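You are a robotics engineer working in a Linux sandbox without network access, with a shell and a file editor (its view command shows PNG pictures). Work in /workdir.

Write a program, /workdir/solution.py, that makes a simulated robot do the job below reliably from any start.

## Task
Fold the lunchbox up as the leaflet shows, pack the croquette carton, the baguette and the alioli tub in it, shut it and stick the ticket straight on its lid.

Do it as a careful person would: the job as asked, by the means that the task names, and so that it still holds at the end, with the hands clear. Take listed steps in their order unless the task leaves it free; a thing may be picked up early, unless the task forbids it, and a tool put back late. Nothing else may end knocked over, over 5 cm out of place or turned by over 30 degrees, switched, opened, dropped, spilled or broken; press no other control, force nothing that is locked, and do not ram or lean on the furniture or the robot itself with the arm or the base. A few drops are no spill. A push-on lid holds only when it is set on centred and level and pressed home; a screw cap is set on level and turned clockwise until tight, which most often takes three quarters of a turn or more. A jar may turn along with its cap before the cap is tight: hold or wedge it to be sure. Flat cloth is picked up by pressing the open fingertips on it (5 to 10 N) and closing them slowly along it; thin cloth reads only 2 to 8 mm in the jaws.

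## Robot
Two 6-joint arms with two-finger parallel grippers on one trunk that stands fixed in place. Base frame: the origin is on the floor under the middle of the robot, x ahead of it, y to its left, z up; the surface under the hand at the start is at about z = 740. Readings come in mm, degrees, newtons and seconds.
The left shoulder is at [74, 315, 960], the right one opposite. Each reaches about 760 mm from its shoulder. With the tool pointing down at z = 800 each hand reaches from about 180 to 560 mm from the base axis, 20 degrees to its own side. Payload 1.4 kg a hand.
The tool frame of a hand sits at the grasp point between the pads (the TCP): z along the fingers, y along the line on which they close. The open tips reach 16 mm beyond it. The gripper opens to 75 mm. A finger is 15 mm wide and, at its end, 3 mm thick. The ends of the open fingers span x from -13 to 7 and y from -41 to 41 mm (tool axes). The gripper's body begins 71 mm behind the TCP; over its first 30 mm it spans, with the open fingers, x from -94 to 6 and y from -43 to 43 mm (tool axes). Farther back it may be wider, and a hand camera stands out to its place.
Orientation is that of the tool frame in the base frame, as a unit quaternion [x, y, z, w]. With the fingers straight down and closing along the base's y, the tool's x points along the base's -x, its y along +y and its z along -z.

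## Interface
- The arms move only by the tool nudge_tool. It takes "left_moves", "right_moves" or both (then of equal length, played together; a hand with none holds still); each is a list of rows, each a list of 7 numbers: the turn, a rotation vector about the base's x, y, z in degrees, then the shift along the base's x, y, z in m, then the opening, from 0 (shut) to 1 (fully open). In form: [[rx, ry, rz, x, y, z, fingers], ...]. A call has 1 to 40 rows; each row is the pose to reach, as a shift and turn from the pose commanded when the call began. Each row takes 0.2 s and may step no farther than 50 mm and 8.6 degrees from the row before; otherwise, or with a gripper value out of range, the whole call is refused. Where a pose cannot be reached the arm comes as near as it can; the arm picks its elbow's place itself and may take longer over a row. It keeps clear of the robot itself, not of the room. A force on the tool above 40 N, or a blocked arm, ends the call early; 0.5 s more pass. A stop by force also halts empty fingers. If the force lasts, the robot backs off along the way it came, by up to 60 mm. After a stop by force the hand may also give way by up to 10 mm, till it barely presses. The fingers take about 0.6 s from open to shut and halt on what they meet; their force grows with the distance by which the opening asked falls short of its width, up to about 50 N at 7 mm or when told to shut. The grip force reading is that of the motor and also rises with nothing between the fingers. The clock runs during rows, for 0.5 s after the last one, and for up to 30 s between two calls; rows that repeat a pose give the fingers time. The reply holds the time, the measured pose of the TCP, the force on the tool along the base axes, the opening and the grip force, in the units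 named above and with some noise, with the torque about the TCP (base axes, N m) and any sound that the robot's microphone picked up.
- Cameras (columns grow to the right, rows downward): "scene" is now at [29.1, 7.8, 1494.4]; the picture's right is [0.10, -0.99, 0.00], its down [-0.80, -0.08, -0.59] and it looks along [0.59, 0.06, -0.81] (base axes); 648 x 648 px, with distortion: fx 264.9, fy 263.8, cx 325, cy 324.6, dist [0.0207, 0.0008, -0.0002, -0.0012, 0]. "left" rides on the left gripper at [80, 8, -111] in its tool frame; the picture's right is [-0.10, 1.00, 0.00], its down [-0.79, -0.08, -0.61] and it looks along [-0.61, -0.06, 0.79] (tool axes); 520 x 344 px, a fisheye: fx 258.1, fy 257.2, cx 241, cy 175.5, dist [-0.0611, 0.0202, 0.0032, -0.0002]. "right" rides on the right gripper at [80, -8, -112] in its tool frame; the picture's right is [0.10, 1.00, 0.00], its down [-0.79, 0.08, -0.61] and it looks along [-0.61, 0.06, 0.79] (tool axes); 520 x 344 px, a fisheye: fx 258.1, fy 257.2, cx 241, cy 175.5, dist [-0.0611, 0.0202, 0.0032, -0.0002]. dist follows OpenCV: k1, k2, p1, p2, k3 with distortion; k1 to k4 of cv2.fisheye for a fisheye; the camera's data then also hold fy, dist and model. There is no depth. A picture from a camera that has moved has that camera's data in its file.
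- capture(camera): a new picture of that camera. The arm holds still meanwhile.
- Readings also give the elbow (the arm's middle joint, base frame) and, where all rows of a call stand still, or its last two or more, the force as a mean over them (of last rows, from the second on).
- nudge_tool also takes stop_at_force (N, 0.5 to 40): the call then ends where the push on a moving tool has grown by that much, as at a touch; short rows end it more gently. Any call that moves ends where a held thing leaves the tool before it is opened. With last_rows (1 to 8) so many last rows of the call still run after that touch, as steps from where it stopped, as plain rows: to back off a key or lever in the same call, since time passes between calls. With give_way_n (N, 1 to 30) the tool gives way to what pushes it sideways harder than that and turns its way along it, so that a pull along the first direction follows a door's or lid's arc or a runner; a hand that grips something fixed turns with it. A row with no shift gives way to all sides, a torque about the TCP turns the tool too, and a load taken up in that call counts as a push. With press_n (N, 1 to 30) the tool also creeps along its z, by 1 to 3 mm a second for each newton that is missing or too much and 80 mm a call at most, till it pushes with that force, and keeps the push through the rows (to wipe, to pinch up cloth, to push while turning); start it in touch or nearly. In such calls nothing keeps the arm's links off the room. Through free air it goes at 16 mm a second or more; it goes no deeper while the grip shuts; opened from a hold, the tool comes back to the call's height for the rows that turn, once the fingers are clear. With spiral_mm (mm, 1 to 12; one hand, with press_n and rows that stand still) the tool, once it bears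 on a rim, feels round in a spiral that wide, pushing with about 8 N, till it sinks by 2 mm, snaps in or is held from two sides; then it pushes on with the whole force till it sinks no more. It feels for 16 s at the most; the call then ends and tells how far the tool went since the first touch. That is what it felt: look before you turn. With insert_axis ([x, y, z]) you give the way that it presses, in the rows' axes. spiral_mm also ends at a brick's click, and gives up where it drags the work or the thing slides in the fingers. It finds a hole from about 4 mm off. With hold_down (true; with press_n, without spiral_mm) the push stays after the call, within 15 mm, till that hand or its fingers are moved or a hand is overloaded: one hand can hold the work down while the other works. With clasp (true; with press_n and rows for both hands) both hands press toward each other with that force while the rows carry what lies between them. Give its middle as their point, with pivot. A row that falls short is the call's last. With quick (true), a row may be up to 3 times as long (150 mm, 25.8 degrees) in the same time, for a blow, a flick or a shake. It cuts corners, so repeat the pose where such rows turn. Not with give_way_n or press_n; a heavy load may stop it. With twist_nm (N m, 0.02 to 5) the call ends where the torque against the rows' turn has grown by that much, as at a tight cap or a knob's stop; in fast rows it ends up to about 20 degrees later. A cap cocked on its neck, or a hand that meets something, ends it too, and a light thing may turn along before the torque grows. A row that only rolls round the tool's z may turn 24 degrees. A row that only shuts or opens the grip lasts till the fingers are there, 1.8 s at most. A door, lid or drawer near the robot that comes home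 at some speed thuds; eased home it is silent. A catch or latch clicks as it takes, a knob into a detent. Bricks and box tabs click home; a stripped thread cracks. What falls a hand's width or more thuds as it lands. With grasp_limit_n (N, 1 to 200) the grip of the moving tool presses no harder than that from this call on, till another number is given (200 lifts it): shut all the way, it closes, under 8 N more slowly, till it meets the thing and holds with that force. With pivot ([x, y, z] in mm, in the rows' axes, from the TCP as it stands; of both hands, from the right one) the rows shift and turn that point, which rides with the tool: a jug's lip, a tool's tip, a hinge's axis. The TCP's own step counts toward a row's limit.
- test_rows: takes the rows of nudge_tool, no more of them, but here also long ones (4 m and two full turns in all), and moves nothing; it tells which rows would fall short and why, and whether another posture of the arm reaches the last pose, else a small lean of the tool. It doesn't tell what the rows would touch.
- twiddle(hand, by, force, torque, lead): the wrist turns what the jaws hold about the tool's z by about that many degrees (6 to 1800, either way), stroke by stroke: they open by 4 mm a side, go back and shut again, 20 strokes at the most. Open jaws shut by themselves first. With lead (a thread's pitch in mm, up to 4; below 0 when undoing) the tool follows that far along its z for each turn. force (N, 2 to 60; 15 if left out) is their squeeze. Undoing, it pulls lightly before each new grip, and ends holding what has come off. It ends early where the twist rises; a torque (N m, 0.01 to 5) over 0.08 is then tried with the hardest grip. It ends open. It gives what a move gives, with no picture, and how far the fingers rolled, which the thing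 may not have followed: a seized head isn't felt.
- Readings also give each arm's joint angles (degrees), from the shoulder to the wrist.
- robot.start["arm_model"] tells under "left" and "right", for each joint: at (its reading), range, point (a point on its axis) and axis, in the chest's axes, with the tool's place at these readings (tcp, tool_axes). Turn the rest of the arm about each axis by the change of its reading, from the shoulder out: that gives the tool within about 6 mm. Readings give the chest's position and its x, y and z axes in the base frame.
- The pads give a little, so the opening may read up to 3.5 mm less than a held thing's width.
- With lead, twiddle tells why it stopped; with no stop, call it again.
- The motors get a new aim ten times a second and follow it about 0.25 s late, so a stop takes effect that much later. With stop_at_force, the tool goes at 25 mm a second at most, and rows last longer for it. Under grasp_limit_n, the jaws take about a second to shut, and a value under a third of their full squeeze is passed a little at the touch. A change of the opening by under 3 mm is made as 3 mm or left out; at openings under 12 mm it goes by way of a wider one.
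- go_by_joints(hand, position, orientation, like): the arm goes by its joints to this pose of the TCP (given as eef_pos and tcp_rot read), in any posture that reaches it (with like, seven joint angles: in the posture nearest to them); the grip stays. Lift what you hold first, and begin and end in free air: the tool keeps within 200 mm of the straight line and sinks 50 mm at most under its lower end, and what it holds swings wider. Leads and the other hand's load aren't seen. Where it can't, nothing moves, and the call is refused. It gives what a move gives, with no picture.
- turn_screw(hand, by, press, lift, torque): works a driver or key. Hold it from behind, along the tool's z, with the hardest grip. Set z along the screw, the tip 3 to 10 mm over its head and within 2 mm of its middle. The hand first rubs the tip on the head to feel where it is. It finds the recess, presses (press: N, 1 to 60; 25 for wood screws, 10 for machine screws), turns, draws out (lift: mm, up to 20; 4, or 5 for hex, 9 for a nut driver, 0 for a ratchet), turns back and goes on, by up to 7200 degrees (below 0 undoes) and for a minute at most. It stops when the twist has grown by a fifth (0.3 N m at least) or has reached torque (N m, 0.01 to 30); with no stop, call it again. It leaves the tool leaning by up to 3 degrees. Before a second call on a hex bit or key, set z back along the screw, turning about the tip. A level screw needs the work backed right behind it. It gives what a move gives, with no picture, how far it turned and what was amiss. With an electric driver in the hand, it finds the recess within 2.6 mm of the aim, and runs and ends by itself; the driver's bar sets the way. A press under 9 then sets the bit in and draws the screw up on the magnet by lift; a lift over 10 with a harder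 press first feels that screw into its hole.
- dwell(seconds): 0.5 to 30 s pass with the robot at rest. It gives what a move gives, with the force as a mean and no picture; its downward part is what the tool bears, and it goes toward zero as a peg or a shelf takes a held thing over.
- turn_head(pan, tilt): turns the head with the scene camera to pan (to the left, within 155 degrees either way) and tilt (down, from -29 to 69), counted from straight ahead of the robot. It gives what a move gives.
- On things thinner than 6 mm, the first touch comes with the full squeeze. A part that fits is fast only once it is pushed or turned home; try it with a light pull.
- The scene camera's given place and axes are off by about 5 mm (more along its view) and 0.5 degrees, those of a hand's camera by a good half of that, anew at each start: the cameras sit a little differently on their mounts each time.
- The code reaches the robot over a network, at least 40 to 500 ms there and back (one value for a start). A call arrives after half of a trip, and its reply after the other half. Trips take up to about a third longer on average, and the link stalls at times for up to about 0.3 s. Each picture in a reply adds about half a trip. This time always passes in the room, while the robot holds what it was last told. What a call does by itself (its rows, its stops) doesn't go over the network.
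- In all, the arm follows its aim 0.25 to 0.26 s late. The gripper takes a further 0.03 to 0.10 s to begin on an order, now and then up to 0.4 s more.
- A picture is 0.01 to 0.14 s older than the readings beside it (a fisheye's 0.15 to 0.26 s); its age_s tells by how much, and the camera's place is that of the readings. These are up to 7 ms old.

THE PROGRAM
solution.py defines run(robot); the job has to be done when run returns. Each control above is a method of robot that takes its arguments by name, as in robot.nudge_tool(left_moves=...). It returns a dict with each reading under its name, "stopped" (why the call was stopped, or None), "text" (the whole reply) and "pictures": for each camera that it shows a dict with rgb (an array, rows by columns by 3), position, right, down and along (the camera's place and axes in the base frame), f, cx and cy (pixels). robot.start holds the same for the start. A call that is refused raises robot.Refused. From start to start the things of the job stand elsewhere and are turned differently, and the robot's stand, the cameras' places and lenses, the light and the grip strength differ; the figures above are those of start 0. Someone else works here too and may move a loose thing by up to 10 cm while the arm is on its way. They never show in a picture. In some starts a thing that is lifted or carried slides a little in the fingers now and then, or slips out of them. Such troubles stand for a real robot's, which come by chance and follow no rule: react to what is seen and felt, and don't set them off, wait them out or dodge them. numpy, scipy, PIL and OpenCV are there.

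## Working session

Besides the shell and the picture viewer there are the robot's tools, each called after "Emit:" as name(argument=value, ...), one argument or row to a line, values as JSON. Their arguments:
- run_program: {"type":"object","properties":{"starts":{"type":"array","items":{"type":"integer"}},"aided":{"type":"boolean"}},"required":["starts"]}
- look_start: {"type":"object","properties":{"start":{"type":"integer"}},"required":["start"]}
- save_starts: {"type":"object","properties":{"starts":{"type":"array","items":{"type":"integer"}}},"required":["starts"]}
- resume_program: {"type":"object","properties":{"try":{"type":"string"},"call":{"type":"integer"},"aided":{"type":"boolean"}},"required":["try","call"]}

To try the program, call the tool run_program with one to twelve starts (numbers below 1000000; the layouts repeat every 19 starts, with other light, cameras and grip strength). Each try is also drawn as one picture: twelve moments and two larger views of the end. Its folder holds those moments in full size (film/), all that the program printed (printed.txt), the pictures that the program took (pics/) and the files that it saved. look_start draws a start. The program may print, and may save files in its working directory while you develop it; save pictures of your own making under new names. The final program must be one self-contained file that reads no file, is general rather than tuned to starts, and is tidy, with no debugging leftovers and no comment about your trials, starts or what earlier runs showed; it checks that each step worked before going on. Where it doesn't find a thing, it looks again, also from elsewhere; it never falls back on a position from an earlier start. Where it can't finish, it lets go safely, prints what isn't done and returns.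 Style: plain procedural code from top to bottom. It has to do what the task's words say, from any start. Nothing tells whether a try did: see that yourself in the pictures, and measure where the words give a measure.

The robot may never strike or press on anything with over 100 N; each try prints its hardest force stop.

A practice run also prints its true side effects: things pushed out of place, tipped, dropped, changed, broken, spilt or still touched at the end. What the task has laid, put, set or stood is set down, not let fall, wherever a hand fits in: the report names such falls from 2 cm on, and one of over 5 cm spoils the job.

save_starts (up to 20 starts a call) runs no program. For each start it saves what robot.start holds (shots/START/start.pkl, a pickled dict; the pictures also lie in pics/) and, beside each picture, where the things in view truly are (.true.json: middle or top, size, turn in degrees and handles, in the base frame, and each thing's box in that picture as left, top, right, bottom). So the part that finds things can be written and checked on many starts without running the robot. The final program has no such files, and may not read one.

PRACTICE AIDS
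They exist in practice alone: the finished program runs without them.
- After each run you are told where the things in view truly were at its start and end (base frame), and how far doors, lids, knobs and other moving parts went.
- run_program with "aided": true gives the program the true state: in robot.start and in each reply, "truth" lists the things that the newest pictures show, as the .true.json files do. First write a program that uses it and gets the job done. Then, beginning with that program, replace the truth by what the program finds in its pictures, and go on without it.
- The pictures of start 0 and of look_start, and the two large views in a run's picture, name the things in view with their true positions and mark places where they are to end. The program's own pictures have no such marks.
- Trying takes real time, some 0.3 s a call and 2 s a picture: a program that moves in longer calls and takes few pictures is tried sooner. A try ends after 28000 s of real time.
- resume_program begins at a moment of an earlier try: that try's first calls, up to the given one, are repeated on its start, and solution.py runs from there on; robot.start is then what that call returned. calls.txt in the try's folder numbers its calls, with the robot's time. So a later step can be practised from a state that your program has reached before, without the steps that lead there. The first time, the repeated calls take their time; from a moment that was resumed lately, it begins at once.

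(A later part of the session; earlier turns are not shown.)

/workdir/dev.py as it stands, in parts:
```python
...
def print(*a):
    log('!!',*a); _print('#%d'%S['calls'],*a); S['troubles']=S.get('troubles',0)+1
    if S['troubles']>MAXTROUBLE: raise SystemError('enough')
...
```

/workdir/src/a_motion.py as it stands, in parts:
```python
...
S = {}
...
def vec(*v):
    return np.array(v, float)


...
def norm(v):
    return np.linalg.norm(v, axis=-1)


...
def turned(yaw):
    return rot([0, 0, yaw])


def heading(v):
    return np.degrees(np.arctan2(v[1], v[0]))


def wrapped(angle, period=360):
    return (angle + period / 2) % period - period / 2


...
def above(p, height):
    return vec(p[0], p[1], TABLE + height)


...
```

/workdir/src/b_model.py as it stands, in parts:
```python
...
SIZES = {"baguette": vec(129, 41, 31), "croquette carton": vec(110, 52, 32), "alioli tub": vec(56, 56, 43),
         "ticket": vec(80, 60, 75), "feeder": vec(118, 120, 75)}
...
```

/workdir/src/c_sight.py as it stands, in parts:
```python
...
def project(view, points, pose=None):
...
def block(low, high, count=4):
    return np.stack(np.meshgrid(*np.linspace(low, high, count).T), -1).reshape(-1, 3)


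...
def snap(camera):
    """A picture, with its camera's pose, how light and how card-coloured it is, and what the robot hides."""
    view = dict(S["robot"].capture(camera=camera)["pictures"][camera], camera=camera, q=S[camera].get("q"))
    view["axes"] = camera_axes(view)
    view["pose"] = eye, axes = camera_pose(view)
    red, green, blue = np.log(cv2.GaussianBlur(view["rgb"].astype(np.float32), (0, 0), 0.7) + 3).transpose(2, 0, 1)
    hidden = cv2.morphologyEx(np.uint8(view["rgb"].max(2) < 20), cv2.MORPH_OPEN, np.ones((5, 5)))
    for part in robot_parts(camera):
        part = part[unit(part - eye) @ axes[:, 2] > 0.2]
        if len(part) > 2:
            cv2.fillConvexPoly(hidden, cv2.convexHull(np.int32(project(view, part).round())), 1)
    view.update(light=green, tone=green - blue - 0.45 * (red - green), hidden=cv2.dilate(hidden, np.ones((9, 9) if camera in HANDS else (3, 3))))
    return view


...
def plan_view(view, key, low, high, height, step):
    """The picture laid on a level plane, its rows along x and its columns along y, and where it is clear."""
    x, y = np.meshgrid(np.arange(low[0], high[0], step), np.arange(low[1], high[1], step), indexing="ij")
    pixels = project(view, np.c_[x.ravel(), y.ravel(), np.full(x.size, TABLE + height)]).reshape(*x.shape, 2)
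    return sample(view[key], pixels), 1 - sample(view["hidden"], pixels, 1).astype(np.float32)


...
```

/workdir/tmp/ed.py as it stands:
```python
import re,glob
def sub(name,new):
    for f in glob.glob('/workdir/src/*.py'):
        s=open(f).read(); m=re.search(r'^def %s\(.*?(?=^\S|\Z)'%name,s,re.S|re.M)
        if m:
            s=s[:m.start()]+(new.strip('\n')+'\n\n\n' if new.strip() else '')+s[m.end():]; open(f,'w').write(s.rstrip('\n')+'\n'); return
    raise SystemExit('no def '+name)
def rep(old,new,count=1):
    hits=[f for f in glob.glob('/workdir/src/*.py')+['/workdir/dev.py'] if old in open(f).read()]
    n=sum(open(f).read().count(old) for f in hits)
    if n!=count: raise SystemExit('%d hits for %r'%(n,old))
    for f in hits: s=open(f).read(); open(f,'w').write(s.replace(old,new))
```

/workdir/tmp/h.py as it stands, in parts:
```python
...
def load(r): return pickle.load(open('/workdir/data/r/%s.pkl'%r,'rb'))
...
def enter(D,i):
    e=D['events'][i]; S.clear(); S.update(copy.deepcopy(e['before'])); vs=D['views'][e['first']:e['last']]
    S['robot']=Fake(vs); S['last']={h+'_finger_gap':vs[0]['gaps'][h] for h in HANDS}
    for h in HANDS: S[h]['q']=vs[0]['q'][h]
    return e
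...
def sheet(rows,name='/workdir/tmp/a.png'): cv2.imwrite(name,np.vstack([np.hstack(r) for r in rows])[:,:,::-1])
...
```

View /workdir/tmp/a.png

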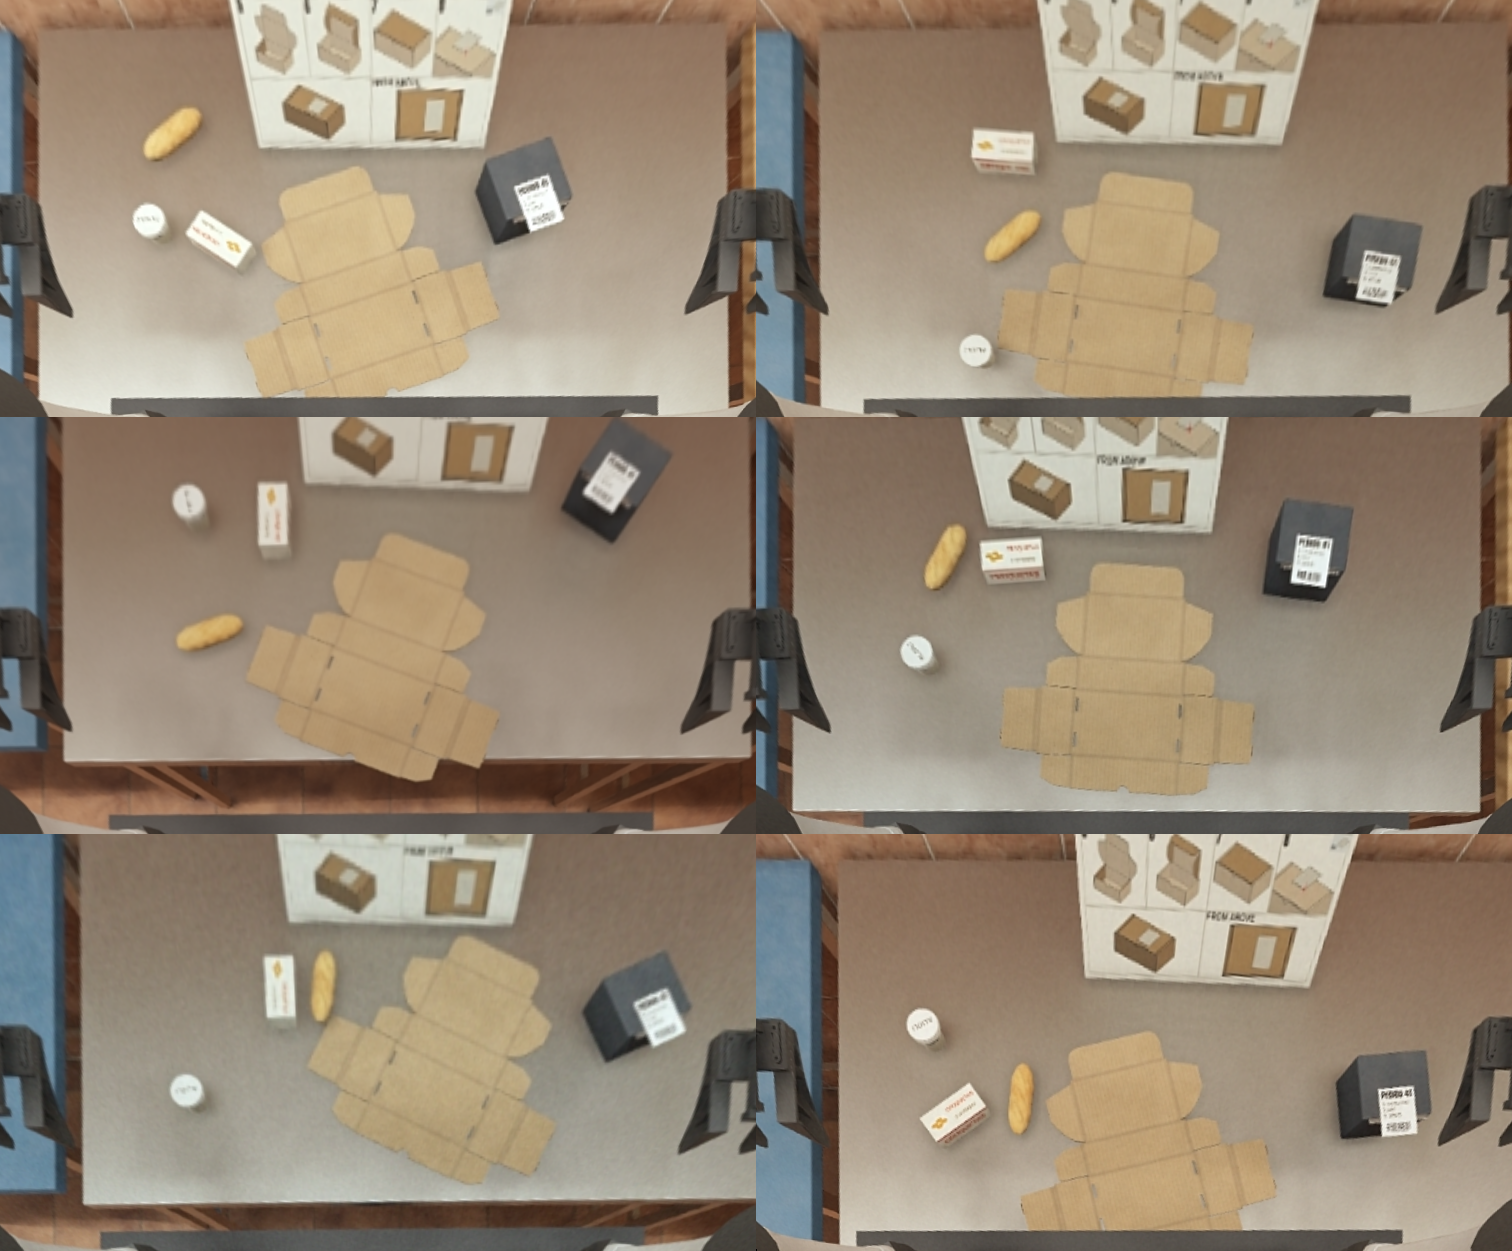

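```bash
cd /workdir && cat >> src/c_track.py <<'E'


# ---------------------------------------------------------------- finding the other things

# What sets each off from its ground, how high its outline lies, and how square that outline is.
LOOKS = {"baguette": ("tone", 16, 2.6), "croquette carton": ("white", 32, 20), "alioli tub": ("white", 43, 2), "ticket": ("white", 75, 20)}


def slopes(image):
    return np.array(np.gradient(cv2.GaussianBlur(np.float32(image), (0, 0), 1)))


def match_thing(view, name, middle, reach, yaws, step, raised=0.0):
    """The place within reach where the picture's slopes follow the thing's outline best, and how well (up to 1)."""
    (key, height, power), size = LOOKS[name], SIZES[name]
    low, margin = middle[:2] - reach - 72, int(72 / step)
    plan, clear = plan_view(view, key, low, middle[:2] + reach + 73, height + raised, step)
    clear = cv2.erode(clear, np.ones((3, 3)))
    field = slopes(plan) / step
    field *= clear / np.hypot(np.hypot(*field), 0.015)
    cells, best = step * np.moveaxis(np.mgrid[-margin:margin + 1, -margin:margin + 1], 0, -1), (-1, middle)
    for yaw in yaws:
        radius = (np.abs(cells @ turned(yaw)[:2, :2] / size[:2] * 2) ** power).sum(-1) ** (1 / power)
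        outline = slopes(np.clip(0.5 + (1 - radius) * size[1] / 2 / step, 0, 1))
        weight = np.hypot(*outline)
        score = sum(cv2.matchTemplate(f, o, cv2.TM_CCORR) for f, o in zip(field, outline))
        score /= 0.8 * cv2.matchTemplate(clear, weight, cv2.TM_CCORR) + 0.2 * weight.sum()
        if score.max() > best[0]:
            best = (score.max(), vec(*(low + step * (margin + np.array(np.unravel_index(score.argmax(), score.shape)))), yaw))
    return best


def find_thing(view, name, middle, reach, turn, raised=0.0):
    turns = np.zeros(1) if name == "alioli tub" else np.linspace(-1, 1, 31)
    place = match_thing(view, name, middle, reach, middle[2] + turn * turns, 2, raised)[1]
    return match_thing(view, name, place, 4, place[2] + 5 * turns[::2], 1, raised)
E
python3 - <<'E'
import sys; sys.path.insert(0,'/workdir/tmp')
from ed import *
rep("view.update(light=green, tone","view.update(light=green, white=blue, tone")
E
cat > tmp/t7.py <<'E'
exec(open('/workdir/tmp/h.py').read())
R={n:[] for n in LOOKS}
for r in sys.argv[1:]:
    D=load(r); done=set()
    for i,e in enumerate(D['events']):
        if e['kind']!='things': continue
        enter(D,i); v=snap('scene')
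        for n in LOOKS:
            t=e['truth']['things'].get(n)
            if t is None or n in S['packed'] or (n,tuple(t.round()),e['step']>13) in done: continue
            done.add((n,tuple(t.round()),e['step']>13)); mid=vec(500,-330 if n=='ticket' else 290,0); t0=time.time()
            s,p=find_thing(v,n,mid,320,90); dt=time.time()-t0; d=p-t; d[2]=wrapped(d[2],180)*(n!='alioli tub')
            w=dict(v,hidden=v['hidden'].copy()); cv2.fillConvexPoly(w['hidden'],cv2.convexHull(np.int32(project(v,block(-SIZES[n]/2-4,SIZES[n]/2+4)@turned(t[2]).T+above(t,SIZES[n][2]/2)))),1)
            s2,p2=find_thing(w,n,mid,320,90); R[n].append(np.r_[d,s*100,s2*100])
            if norm(d)>4 or s<s2+0.12: print(r,i,n,t,d,'%.2f false %.2f'%(s,s2),p2,'%.1fs'%dt)
for n,a in R.items(): print(n,len(a),'mean',np.mean(a,0),'min',np.min(a,0),'max',np.max(a,0))
E
export OMP_NUM_THREADS=1; python3 tmp/t7.py 073_1 074_13 074_0 074_5 073_2 074_16 081_5
```

```text
073_1 0 baguette [486.3 225.3 -49.5] [-4.3 -3.3  0.5] 0.77 false 0.35 [288.  583.   -0.3] 0.5s
073_1 5 baguette [499.1 361.5   1.5] [-5.1 -6.5  1.5] 0.82 false 0.37 [422.  599.   -4.3] 0.5s
074_13 0 baguette [644.3 101.1 174.2] [-9.3 -2.1  0.1] 0.72 false 0.40 [214. 356.  85.] 0.5s
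074_13 0 croquette carton [ 628.   177.1 -177.8] [-5.  -1.1  0.1] 0.96 false 0.63 [794.  139.    5.7] 0.4s
074_13 0 alioli tub [434.4 341.3  98.2] [-3.4 -3.3  0. ] 0.96 false 0.70 [645. 175.   0.] 0.1s
074_13 0 ticket [ 535.5 -480.3   24.2] [0.5 4.3 0.8] 0.96 false 0.64 [ 731.  -213.   -10.3] 0.4s
074_13 3 croquette carton [498.  440.6 179.2] [-5.  -3.6  0.5] 0.97 false 0.64 [793.  139.    5.7] 0.6s
074_13 5 baguette [ 504.6  280.6 -179.8] [-7.6 -4.6  1.5] 0.79 false 0.41 [214.  355.   85.7] 0.6s
074_13 10 baguette [ 355.9  464.  -178.8] [-4.9 -8.   2.5] 0.85 false 0.44 [217.   2. -85.] 0.4s
074_0 0 baguette [678.  380.1 -50.8] [-11.   -6.1   1.1] 0.61 false 0.32 [236. 208.  21.] 0.4s
074_5 0 baguette [665.  351.  151.1] [-8.  -8.   1.2] 0.71 false 0.36 [784.  -5.  13.] 0.4s
073_2 0 baguette [525.5 312.5 -70.8] [-5.5 -4.5 -0.2] 0.78 false 0.36 [253.  362.   63.7] 0.4s
073_2 0 alioli tub [ 739.4  337.4 -167.8] [-4.4 -3.4 -0. ] 0.96 false 0.72 [744. 186.   0.] 0.1s
073_2 3 baguette [499.5 319.4   1.2] [-4.5 -4.4  1.8] 0.85 false 0.37 [251.  358.   64.3] 0.5s
074_16 3 baguette [468.  459.1   0.1] [-4.  -4.1  2.3] 0.86 false 0.36 [706.  551.    6.3] 0.6s
074_16 45 baguette [468.  459.1   0.1] [-4.  -4.1  2.9] 0.86 false 0.34 [272.  550.   -0.3] 0.6s
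081_5 12 baguette [665.  351.  151.1] [-9.  -8.   0.5] 0.70 false 0.34 [783.  -3.  11.] 0.9s
baguette 13 mean [-6.2 -5.1  1.3 78.5 36.6] min [-11.   -8.   -0.2  61.3  31.8] max [-3.2 -2.1  2.9 88.2 43.6]
croquette carton 11 mean [-2.  -1.8  0.  97.1 63.7] min [-5.  -3.6 -0.6 95.9 58.9] max [-0.1 -0.9  0.6 98.1 75.4]
alioli tub 9 mean [-1.3 -2.4  0.  96.9 71. ] min [-4.4 -3.4 -0.  95.8 65.6] max [ 1.2 -1.2 -0.  97.8 76.3]
ticket 8 mean [ 0.4  1.9 -0.1 96.8 60.3] min [-0.5 -0.4 -0.8 95.9 53.8] max [ 1.4  4.3  0.8 97.7 68.9]
```

```bash
cd /workdir && cat > tmp/t8.py <<'E'
exec(open('/workdir/tmp/h.py').read())
n='baguette'; V=[]; ims=[]
for r in '073_1 074_13 074_0 073_2 074_16 081_5'.split():
    D=load(r)
    for i,e in enumerate(D['events']):
        if i==0: enter(D,i); V.append((snap('scene'),e['truth']['things'][n]))
        if e['kind']=='spot':
            enter(D,i); m=e['args'][0]; t=e['truth']['things'].get(m)
            if t is None: continue
            v=snap('right' if m=='ticket' else 'left')
            if m==n: V.append((v,t))
            LOOKS[n]=('tone',10,2.6)
            s,p=find_thing(v,m,t+vec(3,3,2),20,12); d=p-t; d[2]=wrapped(d[2],180)*(m!='alioli tub'); eye=v['pose'][0]-above(t,0)
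            print(r,i,m[:4],'dist %.0f h %.0f'%(norm(eye[:2]),eye[2]),'radial,lat,yaw',np.r_[(d*[1,1,0]@turned(heading(-eye)))[:2],d[2]],'%.2f'%s)
            if r=='081_5': ims.append(v['rgb'][::-1,::-1])
        if r=='081_5' and i in(14,19,22,31): enter(D,i); ims.append(snap('right' if i==31 else 'left')['rgb'][::-1,::-1])
for L,W,h,pw in ((129,41,10,2.6),(129,44,10,2.6),(125,44,10,2.6),(129,44,10,2.2),(129,44,10,3),(129,47,10,2.6),(129,44,13,2.6)):
    SIZES[n]=vec(L,W,31); LOOKS[n]=('tone',h,pw); o=[(v['camera']=='scene',*find_thing(v,n,t,12,5),t) for v,t in V]
    print(L,W,h,pw,[np.mean([(100*s,norm((p-t)[:2])) for c,s,p,t in o if c==k],0) for k in (1,0)])
sheet([ims[:3],ims[3:6],ims[6:9]])
E
export OMP_NUM_THREADS=1; python3 tmp/t8.py
```

```text
073_1 2 alio dist 113 h 215 radial,lat,yaw [ 0.4 -2.   0. ] 0.58
073_1 4 bagu dist 113 h 191 radial,lat,yaw [ 2.8  0.4 -0.1] 0.94
074_13 2 croq dist 137 h 179 radial,lat,yaw [-2.1  1.9  0.7] 0.98
074_13 4 bagu dist 161 h 134 radial,lat,yaw [-0.5  3.   0.1] 0.88
074_13 9 bagu dist 110 h 191 radial,lat,yaw [-1.  -0.1  0.7] 0.94
074_0 2 croq dist 112 h 204 radial,lat,yaw [0.1 1.4 0.1] 0.96
073_2 2 bagu dist 112 h 188 radial,lat,yaw [ 2.9 -0.8 -0.1] 0.95
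074_16 2 bagu dist 110 h 190 radial,lat,yaw [ 0.   0.  -0.1] 0.95
074_16 46 bagu dist 116 h 179 radial,lat,yaw [ 2.1 -1.9 -0.1] 0.95
074_16 49 croq dist 113 h 193 radial,lat,yaw [ 0.8 -0.6  0.1] 0.94
074_16 52 alio dist 115 h 200 radial,lat,yaw [-1.1 -1.9  0. ] 0.98
081_5 13 bagu dist 151 h 150 radial,lat,yaw [ 5.5 -1.3 -0.1] 0.91
081_5 16 croq dist 86 h 107 radial,lat,yaw [ 1.   1.  -0.9] 0.92
081_5 18 croq dist 111 h 202 radial,lat,yaw [ 3.1  1.9 -0.7] 0.92
081_5 21 alio dist 113 h 215 radial,lat,yaw [ 1.9 -1.2  0. ] 0.98
081_5 30 tick dist 171 h 204 radial,lat,yaw [-4.1  0.2  0.1] 0.95
129 41 10 2.6 [array([69.4,  3.6]), array([93. ,  2.6])]
129 44 10 2.6 [array([71.2,  3.9]), array([87.9,  2.8])]
125 44 10 2.6 [array([71.2,  4.1]), array([86.3,  2.6])]
129 44 10 2.2 [array([70.1,  3.3]), array([89.2,  2.8])]
129 44 10 3 [array([71.3,  4.1]), array([83.3,  3.5])]
129 47 10 2.6 [array([71.8,  4.4]), array([71.5,  3.4])]
129 44 13 2.6 [array([71.3,  6.2]), array([84.6,  2.3])]
```

View /workdir/tmp/a.png

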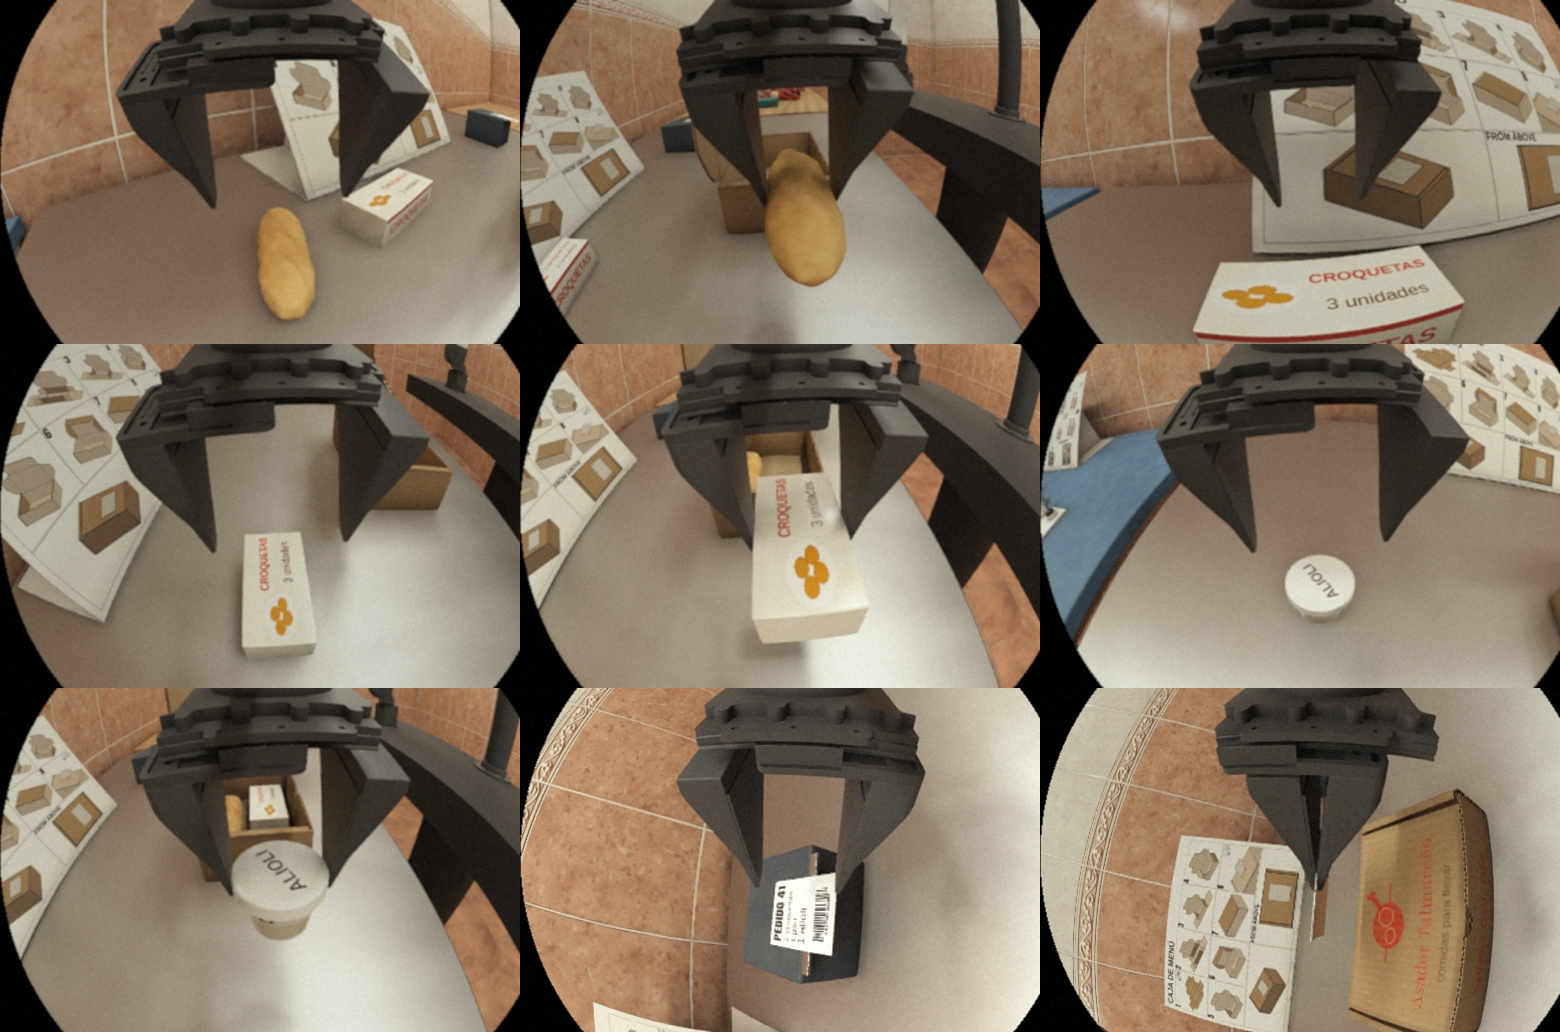

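```bash
cd /workdir && wc -l src/*.py && cat src/a_motion.py
```

```text
  402 src/a_motion.py
  117 src/b_model.py
  204 src/c_sight.py
  144 src/c_track.py
  425 src/d_tray.py
  190 src/e_pack.py
  160 src/f_lid.py
   57 src/g_ticket.py
   69 src/h_run.py
 1768 total
"""Folds the lunchbox, packs it, shuts it and sticks the ticket on its lid. Units: mm, degrees, newtons."""
import re

import cv2
import numpy as np
from scipy.ndimage import map_coordinates
from scipy.spatial.transform import Rotation

HANDS = ("left", "right")
SIDE = {"left": 1, "right": -1}
OTHER = {"left": "right", "right": "left"}
TABLE = 740.0
UP = np.array([0.0, 0.0, 1.0])
DOWN = np.diag([-1.0, 1.0, -1.0])

# What is known so far: the arms, the cameras, the box with its folds, and the other things.
S = {}


class Trouble(Exception):
    """A step did not go as it should."""


def require(condition, complaint):
    if not condition:
        raise Trouble(complaint)


# ---------------------------------------------------------------- geometry

def vec(*v):
    return np.array(v, float)


def sin(a):
    return np.sin(np.radians(a))


def cos(a):
    return np.cos(np.radians(a))


def norm(v):
    return np.linalg.norm(v, axis=-1)


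def unit(v):
    return v / (norm(v)[..., None] + 1e-9)


def rot(v):
    return cv2.Rodrigues(np.radians(np.asarray(v, float)))[0]


def rotvec(R):
    return np.degrees(Rotation.from_matrix(R).as_rotvec())


def turned(yaw):
    return rot([0, 0, yaw])


def heading(v):
    return np.degrees(np.arctan2(v[1], v[0]))


def wrapped(angle, period=360):
    return (angle + period / 2) % period - period / 2


def cross(a, b):
    return a[..., [1, 2, 0]] * b[..., [2, 0, 1]] - a[..., [2, 0, 1]] * b[..., [1, 2, 0]]


# ---------------------------------------------------------------- the arms

JOINTS = [0, 1, 3, 4, 5, 6]
STIFFNESS = vec(80, 80, 80, 10, 10, 10)
FRICTION = vec(0.4, -0.11, -0.1, 0.25, 0.64, 0.64)
FRICTION_GROWTH = vec(0, 0.00343, 0.00373, 0.0091, 0.0032, 0)
SAG = vec(0, 0.13, 0.15, 0, 0, 0)
FLEX = vec(0, 0.0003, 0.0002, 0.0021, 0.002, 0.01)
TIP = vec(1, 0, 14.5)
PALM = vec(6, 0, -71)

# An arm's calibration: joint offsets, turn and shift of its camera, turn and shift of its shoulder.
USUAL_CALIBRATION = vec(0, 0.85, -0.1, 0, 0, 0, 0, 0, 0, 0, 0, -2.5, 0, -0.8, 0, 0, 0, 0)
CALIBRATION_SPREAD = vec(0.4, 0.4, 0.5, 3, 3, 3, 0.25, 0.25, 0.25, 3, 3, 2.5, 0.4, 0.4, 0.7, 12, 9, 4)


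def setup(robot):
    S.update(robot=robot, last=robot.start, clicks=0, braced={}, anchor=None, held=None, packed=[], folds={}, things={},
             scene=dict(calibration=np.zeros(6)))
    chest = UP * round(robot.start["chest position"][2])
    for hand in HANDS:
        model, picture = robot.start["arm_model"][hand], robot.start["pictures"][hand]
        S[hand] = dict(at=np.array(model["at"])[JOINTS], limits=np.array(model["range"])[JOINTS],
                       points=np.array(model["point"])[JOINTS] + chest, axes=unit(np.array(model["axis"])[JOINTS]),
                       tcp=model["tcp"] + chest, tool=Rotation.from_matrix(np.array(model["tool_axes"]).T).as_matrix(),
                       calibration=USUAL_CALIBRATION, gap=min(75.0, robot.start[hand + "_finger_gap"]), extra=np.zeros(3))
        read_joints(hand)
        forget_aim(hand, False)
        p, R = chain(hand, S[hand]["q"])[:2]
        S[hand]["mount"] = (R.T @ (picture["position"] - p), R.T @ camera_axes(picture))


def camera_axes(picture):
    return Rotation.from_matrix(np.c_[picture["right"], picture["down"], picture["along"]]).as_matrix()


def chain(hand, q):
    """The TCP, the tool's axes and the joints' points and axes, as the robot reckons them."""
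    arm = S[hand]
    R, t, points, axes = np.eye(3), np.zeros(3), np.empty((6, 3)), np.empty((6, 3))
    for i in range(6):
        points[i], axes[i] = R @ arm["points"][i] + t, R @ arm["axes"][i]
        R = R @ rot(arm["axes"][i] * (q[i] - arm["at"][i]))
        t = points[i] - R @ arm["points"][i]
    return R @ arm["tcp"] + t, R @ arm["tool"], points, axes


def true_chain(hand, q, calibration=None):
    """The same as they really are, with the point between the fingertips in place of the TCP."""
    c = S[hand]["calibration"] if calibration is None else calibration
    _, R, points, axes = chain(hand, q)
    flex = -FLEX * cross(axes, points[5] + R @ [30, 0, 70] - points)[:, 2]
    p, R, points, axes = chain(hand, q + c[:6] + flex)
    B = rot(c[12:15])
    t = points[0] + c[15:] - B @ points[0]
    return B @ (p + R @ TIP) + t, B @ R, points @ B.T + t, axes @ B.T


def solve(hand, p, R, q, model=true_chain):
    """The joint angles near q for a pose, and by how much they miss it."""
    limits = S[hand]["limits"]
    for _ in range(50):
        now, R_now, points, axes = model(hand, q)
        error = np.r_[p - now, 150 * cv2.Rodrigues(R @ R_now.T)[0].ravel()]
        if norm(error) < 0.02:
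            break
        J = np.r_[cross(axes, now - points).T, 150 * axes.T]
        step = np.degrees(np.linalg.solve(J.T @ J + 30 * np.eye(6), J.T @ error))
        q = np.clip(q + step * min(1, 15 / np.abs(step).max()), limits[:, 0] + 2, limits[:, 1] - 2)
    return q, norm(error)


def read_joints(hand):
    q = np.array(S["last"][hand + "_joint angles"])[JOINTS]
    S[hand]["q"] = solve(hand, np.array(S["last"][hand + "_eef_pos"]), chain(hand, q)[1], q, chain)[0]


def forget_aim(hand, unsure=True):
    S[hand].update(aim=S[hand]["q"], goal=S[hand]["q"], force=np.zeros(6), unsure=unsure)


def tip_pose(hand):
    return true_chain(hand, S[hand]["q"])[:2]


def goal_pose(hand):
    return true_chain(hand, S[hand]["goal"])[:2]


def gap_of(hand):
    return S["last"][hand + "_finger_gap"]


def take(reply):
    S["last"] = reply
    S["clicks"] += sum(line.count("click") for line in reply["text"].split("\n") if line.startswith("heard"))
    for hand in HANDS:
        read_joints(hand)
    return reply


def short_rows(rows):
    """Rows of joint aims, with more put between them where one would be too long."""
    out = [{hand: (S[hand]["aim"], None) for hand in rows[0]}]
    for row in rows:
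        before, parts = out[-1], 1
        for hand in row:
            (p0, R0), (p1, R1) = chain(hand, before[hand][0])[:2], chain(hand, row[hand][0])[:2]
            parts = max(parts, int(norm(p1 - p0) / 46) + 1, int(norm(rotvec(R1 @ R0.T)) / 8.2) + 1)
        for k in np.arange(1, parts + 1) / parts:
            out.append({hand: (before[hand][0] * (1 - k) + q * k, gap) for hand, (q, gap) in row.items()})
    return out[1:]


def aim_anew(hand):
    """Gives the arm a known aim again after a stop, or after a row has fallen short."""
    for shift in (0, 8, 20):
        p, R = chain(hand, S[hand]["q"])[:2]
        p = p + shift * vec(1, SIDE[hand] / 2, 0.5)
        try:
            take(S["robot"].go_by_joints(hand=hand, position=p.tolist(), orientation=Rotation.from_matrix(R).as_quat().tolist()))
        except S["robot"].Refused:
            continue
        forget_aim(hand, False)
        S[hand]["aim"] = solve(hand, p, R, S[hand]["q"], chain)[0]
        return
    forget_aim(hand)


def send(aims, **options):
    """Plays each hand's list of (joint aim, gap)."""
    rows = [{hand: a[min(i, len(a) - 1)] for hand, a in aims.items()} for i in range(max(map(len, aims.values())))]
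    while rows:
        rows, moves = short_rows(rows), {}
        part = rows[:40]
        for hand in part[0]:
            p0, R0 = chain(hand, S[hand]["aim"])[:2]
            poses = [(*chain(hand, row[hand][0])[:2], row[hand][1]) for row in part]
            moves[hand + "_moves"] = [np.r_[rotvec(R @ R0.T), (p - p0) / 1000, np.clip(gap / 75, 0, 1)].tolist() for p, R, gap in poses]
        reply = take(S["robot"].nudge_tool(**moves, **options))
        for hand in part[0]:
            S[hand]["aim"], S[hand]["gap"] = part[-1][hand]
        if not reply["stopped"]:
            rows = rows[40:]
            for hand in HANDS:
                if hand + " hand out of reach" in reply["text"]:
                    aim_anew(hand)
            continue
        take(S["robot"].dwell(seconds=1))
        if "left the tool" not in reply["text"]:
            for hand in HANDS:
                forget_aim(hand)
            raise Trouble("a hand was stopped on its way")
        row = int(re.search(r"stopped\D*(\d+)", reply["text"]).group(1))
        rows = [{**{hand: (S[hand]["aim"], S[hand]["gap"]) for hand in HANDS}, **r} for r in rows[min(row, len(part)) - 1:]]
        for hand in HANDS:
            S[hand].update(aim=S[hand]["q"], unsure=True)


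def way(p=None, R=None, gap=None, force=(0, 0, 0), torque=(0, 0, 0), lever=0.0, speed=150.0, rows=1):
    """A waypoint for the fingertips. The force is to act so far along the tool's y; None keeps what is."""
    return dict(p=p, R=R, gap=gap, force=vec(*force), torque=vec(*torque), lever=lever, speed=speed, rows=rows)


def trace(hand, ways):
    """The joint angles, gap and wrench for each row along the ways."""
    q, gap, wrench = S[hand]["goal"], S[hand]["gap"], S[hand]["force"]
    p, R = goal_pose(hand)
    steps = []
    for w in ways:
        p1, R1, gap = (old if w[key] is None else w[key] for key, old in (("p", p), ("R", R), ("gap", gap)))
        wrench1 = np.r_[w["force"], cross(w["lever"] * R1[:, 1], w["force"]) + 1000 * w["torque"]]
        turn = rotvec(R1 @ R.T)
        count = int(np.ceil(max(w["rows"], norm(p1 - p) / (0.2 * w["speed"]), norm(turn) / min(6.5, 2 + 0.04 * w["speed"]))))
        for k in np.arange(1, count + 1) / count:
            q, miss = solve(hand, p + (p1 - p) * k, rot(turn * k) @ R, q)
            if miss > 15:
                raise Trouble("a place is out of reach")
            steps.append((q, gap, wrench + (wrench1 - wrench) * k))
        p, R, wrench = p1, R1, wrench1
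    return steps


def push_offset(hand, q, wrench):
    """How far the soft joints have to be aimed beyond q to exert the wrench."""
    p, _, points, axes = true_chain(hand, q)
    return np.degrees((cross(axes, p - points) @ wrench[:3] + axes @ wrench[3:]) / 1000 / STIFFNESS)


def dead_band(hand, q):
    """How far each joint's aim has to lead before the joint moves; it grows with the weight that the joint bears."""
    _, R, points, axes = chain(hand, q)
    levers = points[4] - points
    levers[4] = points[5] + 100 * R[:, 2] - points[4]
    return FRICTION + FRICTION_GROWTH * np.abs(cross(axes, levers)[:, 2])


def compensate(hand, steps):
    before, limits, aims = S[hand]["q"], S[hand]["limits"], []
    for q, gap, wrench in steps:
        push, band = push_offset(hand, q, wrench), dead_band(hand, q)
        side = np.clip((q - before) / 0.06, -1, 1)
        side = np.where((np.abs(push) > 0.5 * band) & (np.abs(q - before) <= 0.15), np.sign(push), side)
        aims.append((np.clip(q + push + side * band - SAG, limits[:, 0] + 0.5, limits[:, 1] - 0.5), gap))
        before = q
    return aims


def move(ways, squeeze=None):
    """Takes each hand along its ways; squeeze limits the grip from now on."""
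    steps = {hand: trace(hand, w) for hand, w in ways.items()}
    aims, S["braced"] = S["braced"], {}
    for hand in steps:
        aims[hand] = compensate(hand, steps[hand])
        S[hand]["goal"], _, S[hand]["force"] = steps[hand][-1]
    send(aims, **({"grasp_limit_n": squeeze} if squeeze else {}))
    for hand in steps:
        if S[hand]["unsure"] and ways[hand][-1].get("free"):
            aim_anew(hand)


def go(hand, *ways, squeeze=None):
    move({hand: ways}, squeeze)


def settle(hand, tolerance=1.0):
    """Corrects the aim until the fingertips are at their goal."""
    arm = S[hand]
    for _ in range(4):
        if norm(tip_pose(hand)[0] - goal_pose(hand)[0]) <= tolerance:
            return
        error, lead, band = arm["goal"] - arm["q"], arm["aim"] - arm["q"], dead_band(hand, arm["q"])
        pulling = (np.sign(lead) == np.sign(error)) & (np.abs(lead) > 0.6 * band)
        aim = np.where(pulling, arm["aim"] + error, arm["goal"] + 0.9 * np.sign(error) * band - SAG)
        send({hand: [(np.where(np.abs(error) > 0.07, aim, arm["q"] + 0.5 * lead), arm["gap"])]})


def relax(hand):
    """Takes all push off the hand where it stands."""
    S[hand].update(goal=S[hand]["q"], force=np.zeros(6))
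    send({hand: [(S[hand]["q"], S[hand]["gap"])] * 2})


def brace(hand, point, force=(0, 0, 0), torque=(0, 0, 0)):
    """Has the hand bear this load as well, from the other hand's next move on."""
    arm, force = S[hand], vec(*force)
    wrench = arm["force"] + np.r_[force, cross(point - goal_pose(hand)[0], force) + 1000 * vec(*torque)]
    S["braced"] = {hand: [(arm["goal"] + push_offset(hand, arm["goal"], wrench) - SAG, arm["gap"])]}


def follow(hand, *ways, limit=5.0, stride=12.0, braced=False):
    """Goes along the ways in short calls, and after each adds the push that it takes to keep the fingertips on them."""
    arm = S[hand]
    extra = arm["extra"] * np.any(arm["force"])
    for w in ways:
        (p0, R0), gap0, force0 = goal_pose(hand), arm["gap"], arm["force"][:3] - extra
        turn = rotvec(w["R"] @ R0.T)
        count = int(np.ceil(max(1, (norm(w["p"] - p0) + abs(w["gap"] - gap0) / 2) / stride)))
        for k in np.arange(1, count + 1) / count:
            part = dict(w, p=p0 + (w["p"] - p0) * k, R=rot(turn * k) @ R0, gap=gap0 + (w["gap"] - gap0) * k,
                        force=force0 + (w["force"] - force0) * k + extra)
            if braced:
                brace(OTHER[hand], part["p"], -part["force"])
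            go(hand, part, dict(part, rows=1))
            p, _, points, axes = true_chain(hand, arm["q"])
            levers = cross(axes, p - points)
            extra = extra + 0.7 * np.linalg.solve(levers.T @ (levers / STIFFNESS[:, None]) / 1000, part["p"] - p)
            arm["extra"] = extra = unit(extra) * min(limit, norm(extra))


def bearing(hand, p):
    return heading(S[hand]["points"][0] - p) % 360


def attitude(camera, swing=0.0, tilt=0.0):
    """The tool with its camera toward that azimuth, swung toward the camera and tilted toward a finger."""
    return turned(camera - 180) @ rot([tilt, 0, 0]) @ rot([0, -swing, 0]) @ DOWN


def wrist_turn(hand, p, R):
    return wrapped(heading(cross(UP, R[:, 1])) - bearing(hand, p))


def posture(hand, p, R):
    """The joint angles for a pose that is well within reach, or None."""
    q, miss = solve(hand, p, R, vec(bearing(hand, p) - 180, 30, 90, 20, 90, -wrist_turn(hand, p, R)))
    return q if miss < 1 and q[2] > 28 and abs(q[3]) < 80 and abs(q[5]) < 111 else None


def hover(hand, p, R=None, gap=None, speed=250):
    """A way to p in free air, with the tool leant toward the shoulder as far as it takes to get there."""
    R = goal_pose(hand)[1] if R is None else R
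    axis = unit(cross(UP, S[hand]["points"][0] - p))
    lean = next((a for a in range(0, 61, 4) if posture(hand, p, rot(a * axis) @ R) is not None), 0)
    return dict(way(p, rot(lean * axis) @ R, gap, speed=speed), free=p[2] > TABLE + 95)


def travel(hand, p, R, gap=None, speed=220):
    """Ways through free air that turn the wrist the way round that its range allows."""
    p0, R0 = goal_pose(hand)
    turn0, turn1 = wrist_turn(hand, p0, R0), wrist_turn(hand, p, R)
    lean0, lean1 = attitude(bearing(hand, p0) + turn0).T @ R0, attitude(bearing(hand, p) + turn1).T @ R
    ways = []
    for k in (0.25, 0.5, 0.75, 1):
        between = p0 + (p - p0) * k
        upright = attitude(bearing(hand, between) + turn0 + (turn1 - turn0) * k)
        ways.append(hover(hand, between, upright @ rot(k * rotvec(lean1 @ lean0.T)) @ lean0, gap, speed))
    return ways


def above(p, height):
    return vec(p[0], p[1], TABLE + height)


def lift(hand, height=130):
    p = goal_pose(hand)[0]
    go(hand, way(p + 15 * UP, speed=50), hover(hand, above(p, height)))


def park(*hands):
    """Takes the hands up and aside, out of the scene camera's view of the table."""
    ways = {}
    for hand in hands:
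        p, home = goal_pose(hand)[0], vec(250, SIDE[hand] * 430, 980)
        if norm(p - home) > 5:
            ways[hand] = [hover(hand, above(p, max(p[2] - TABLE, 160))), way(home, attitude(180, 5), speed=250), dict(way(gap=75, rows=2), free=True)]
    if ways:
        move(ways, 200)
```

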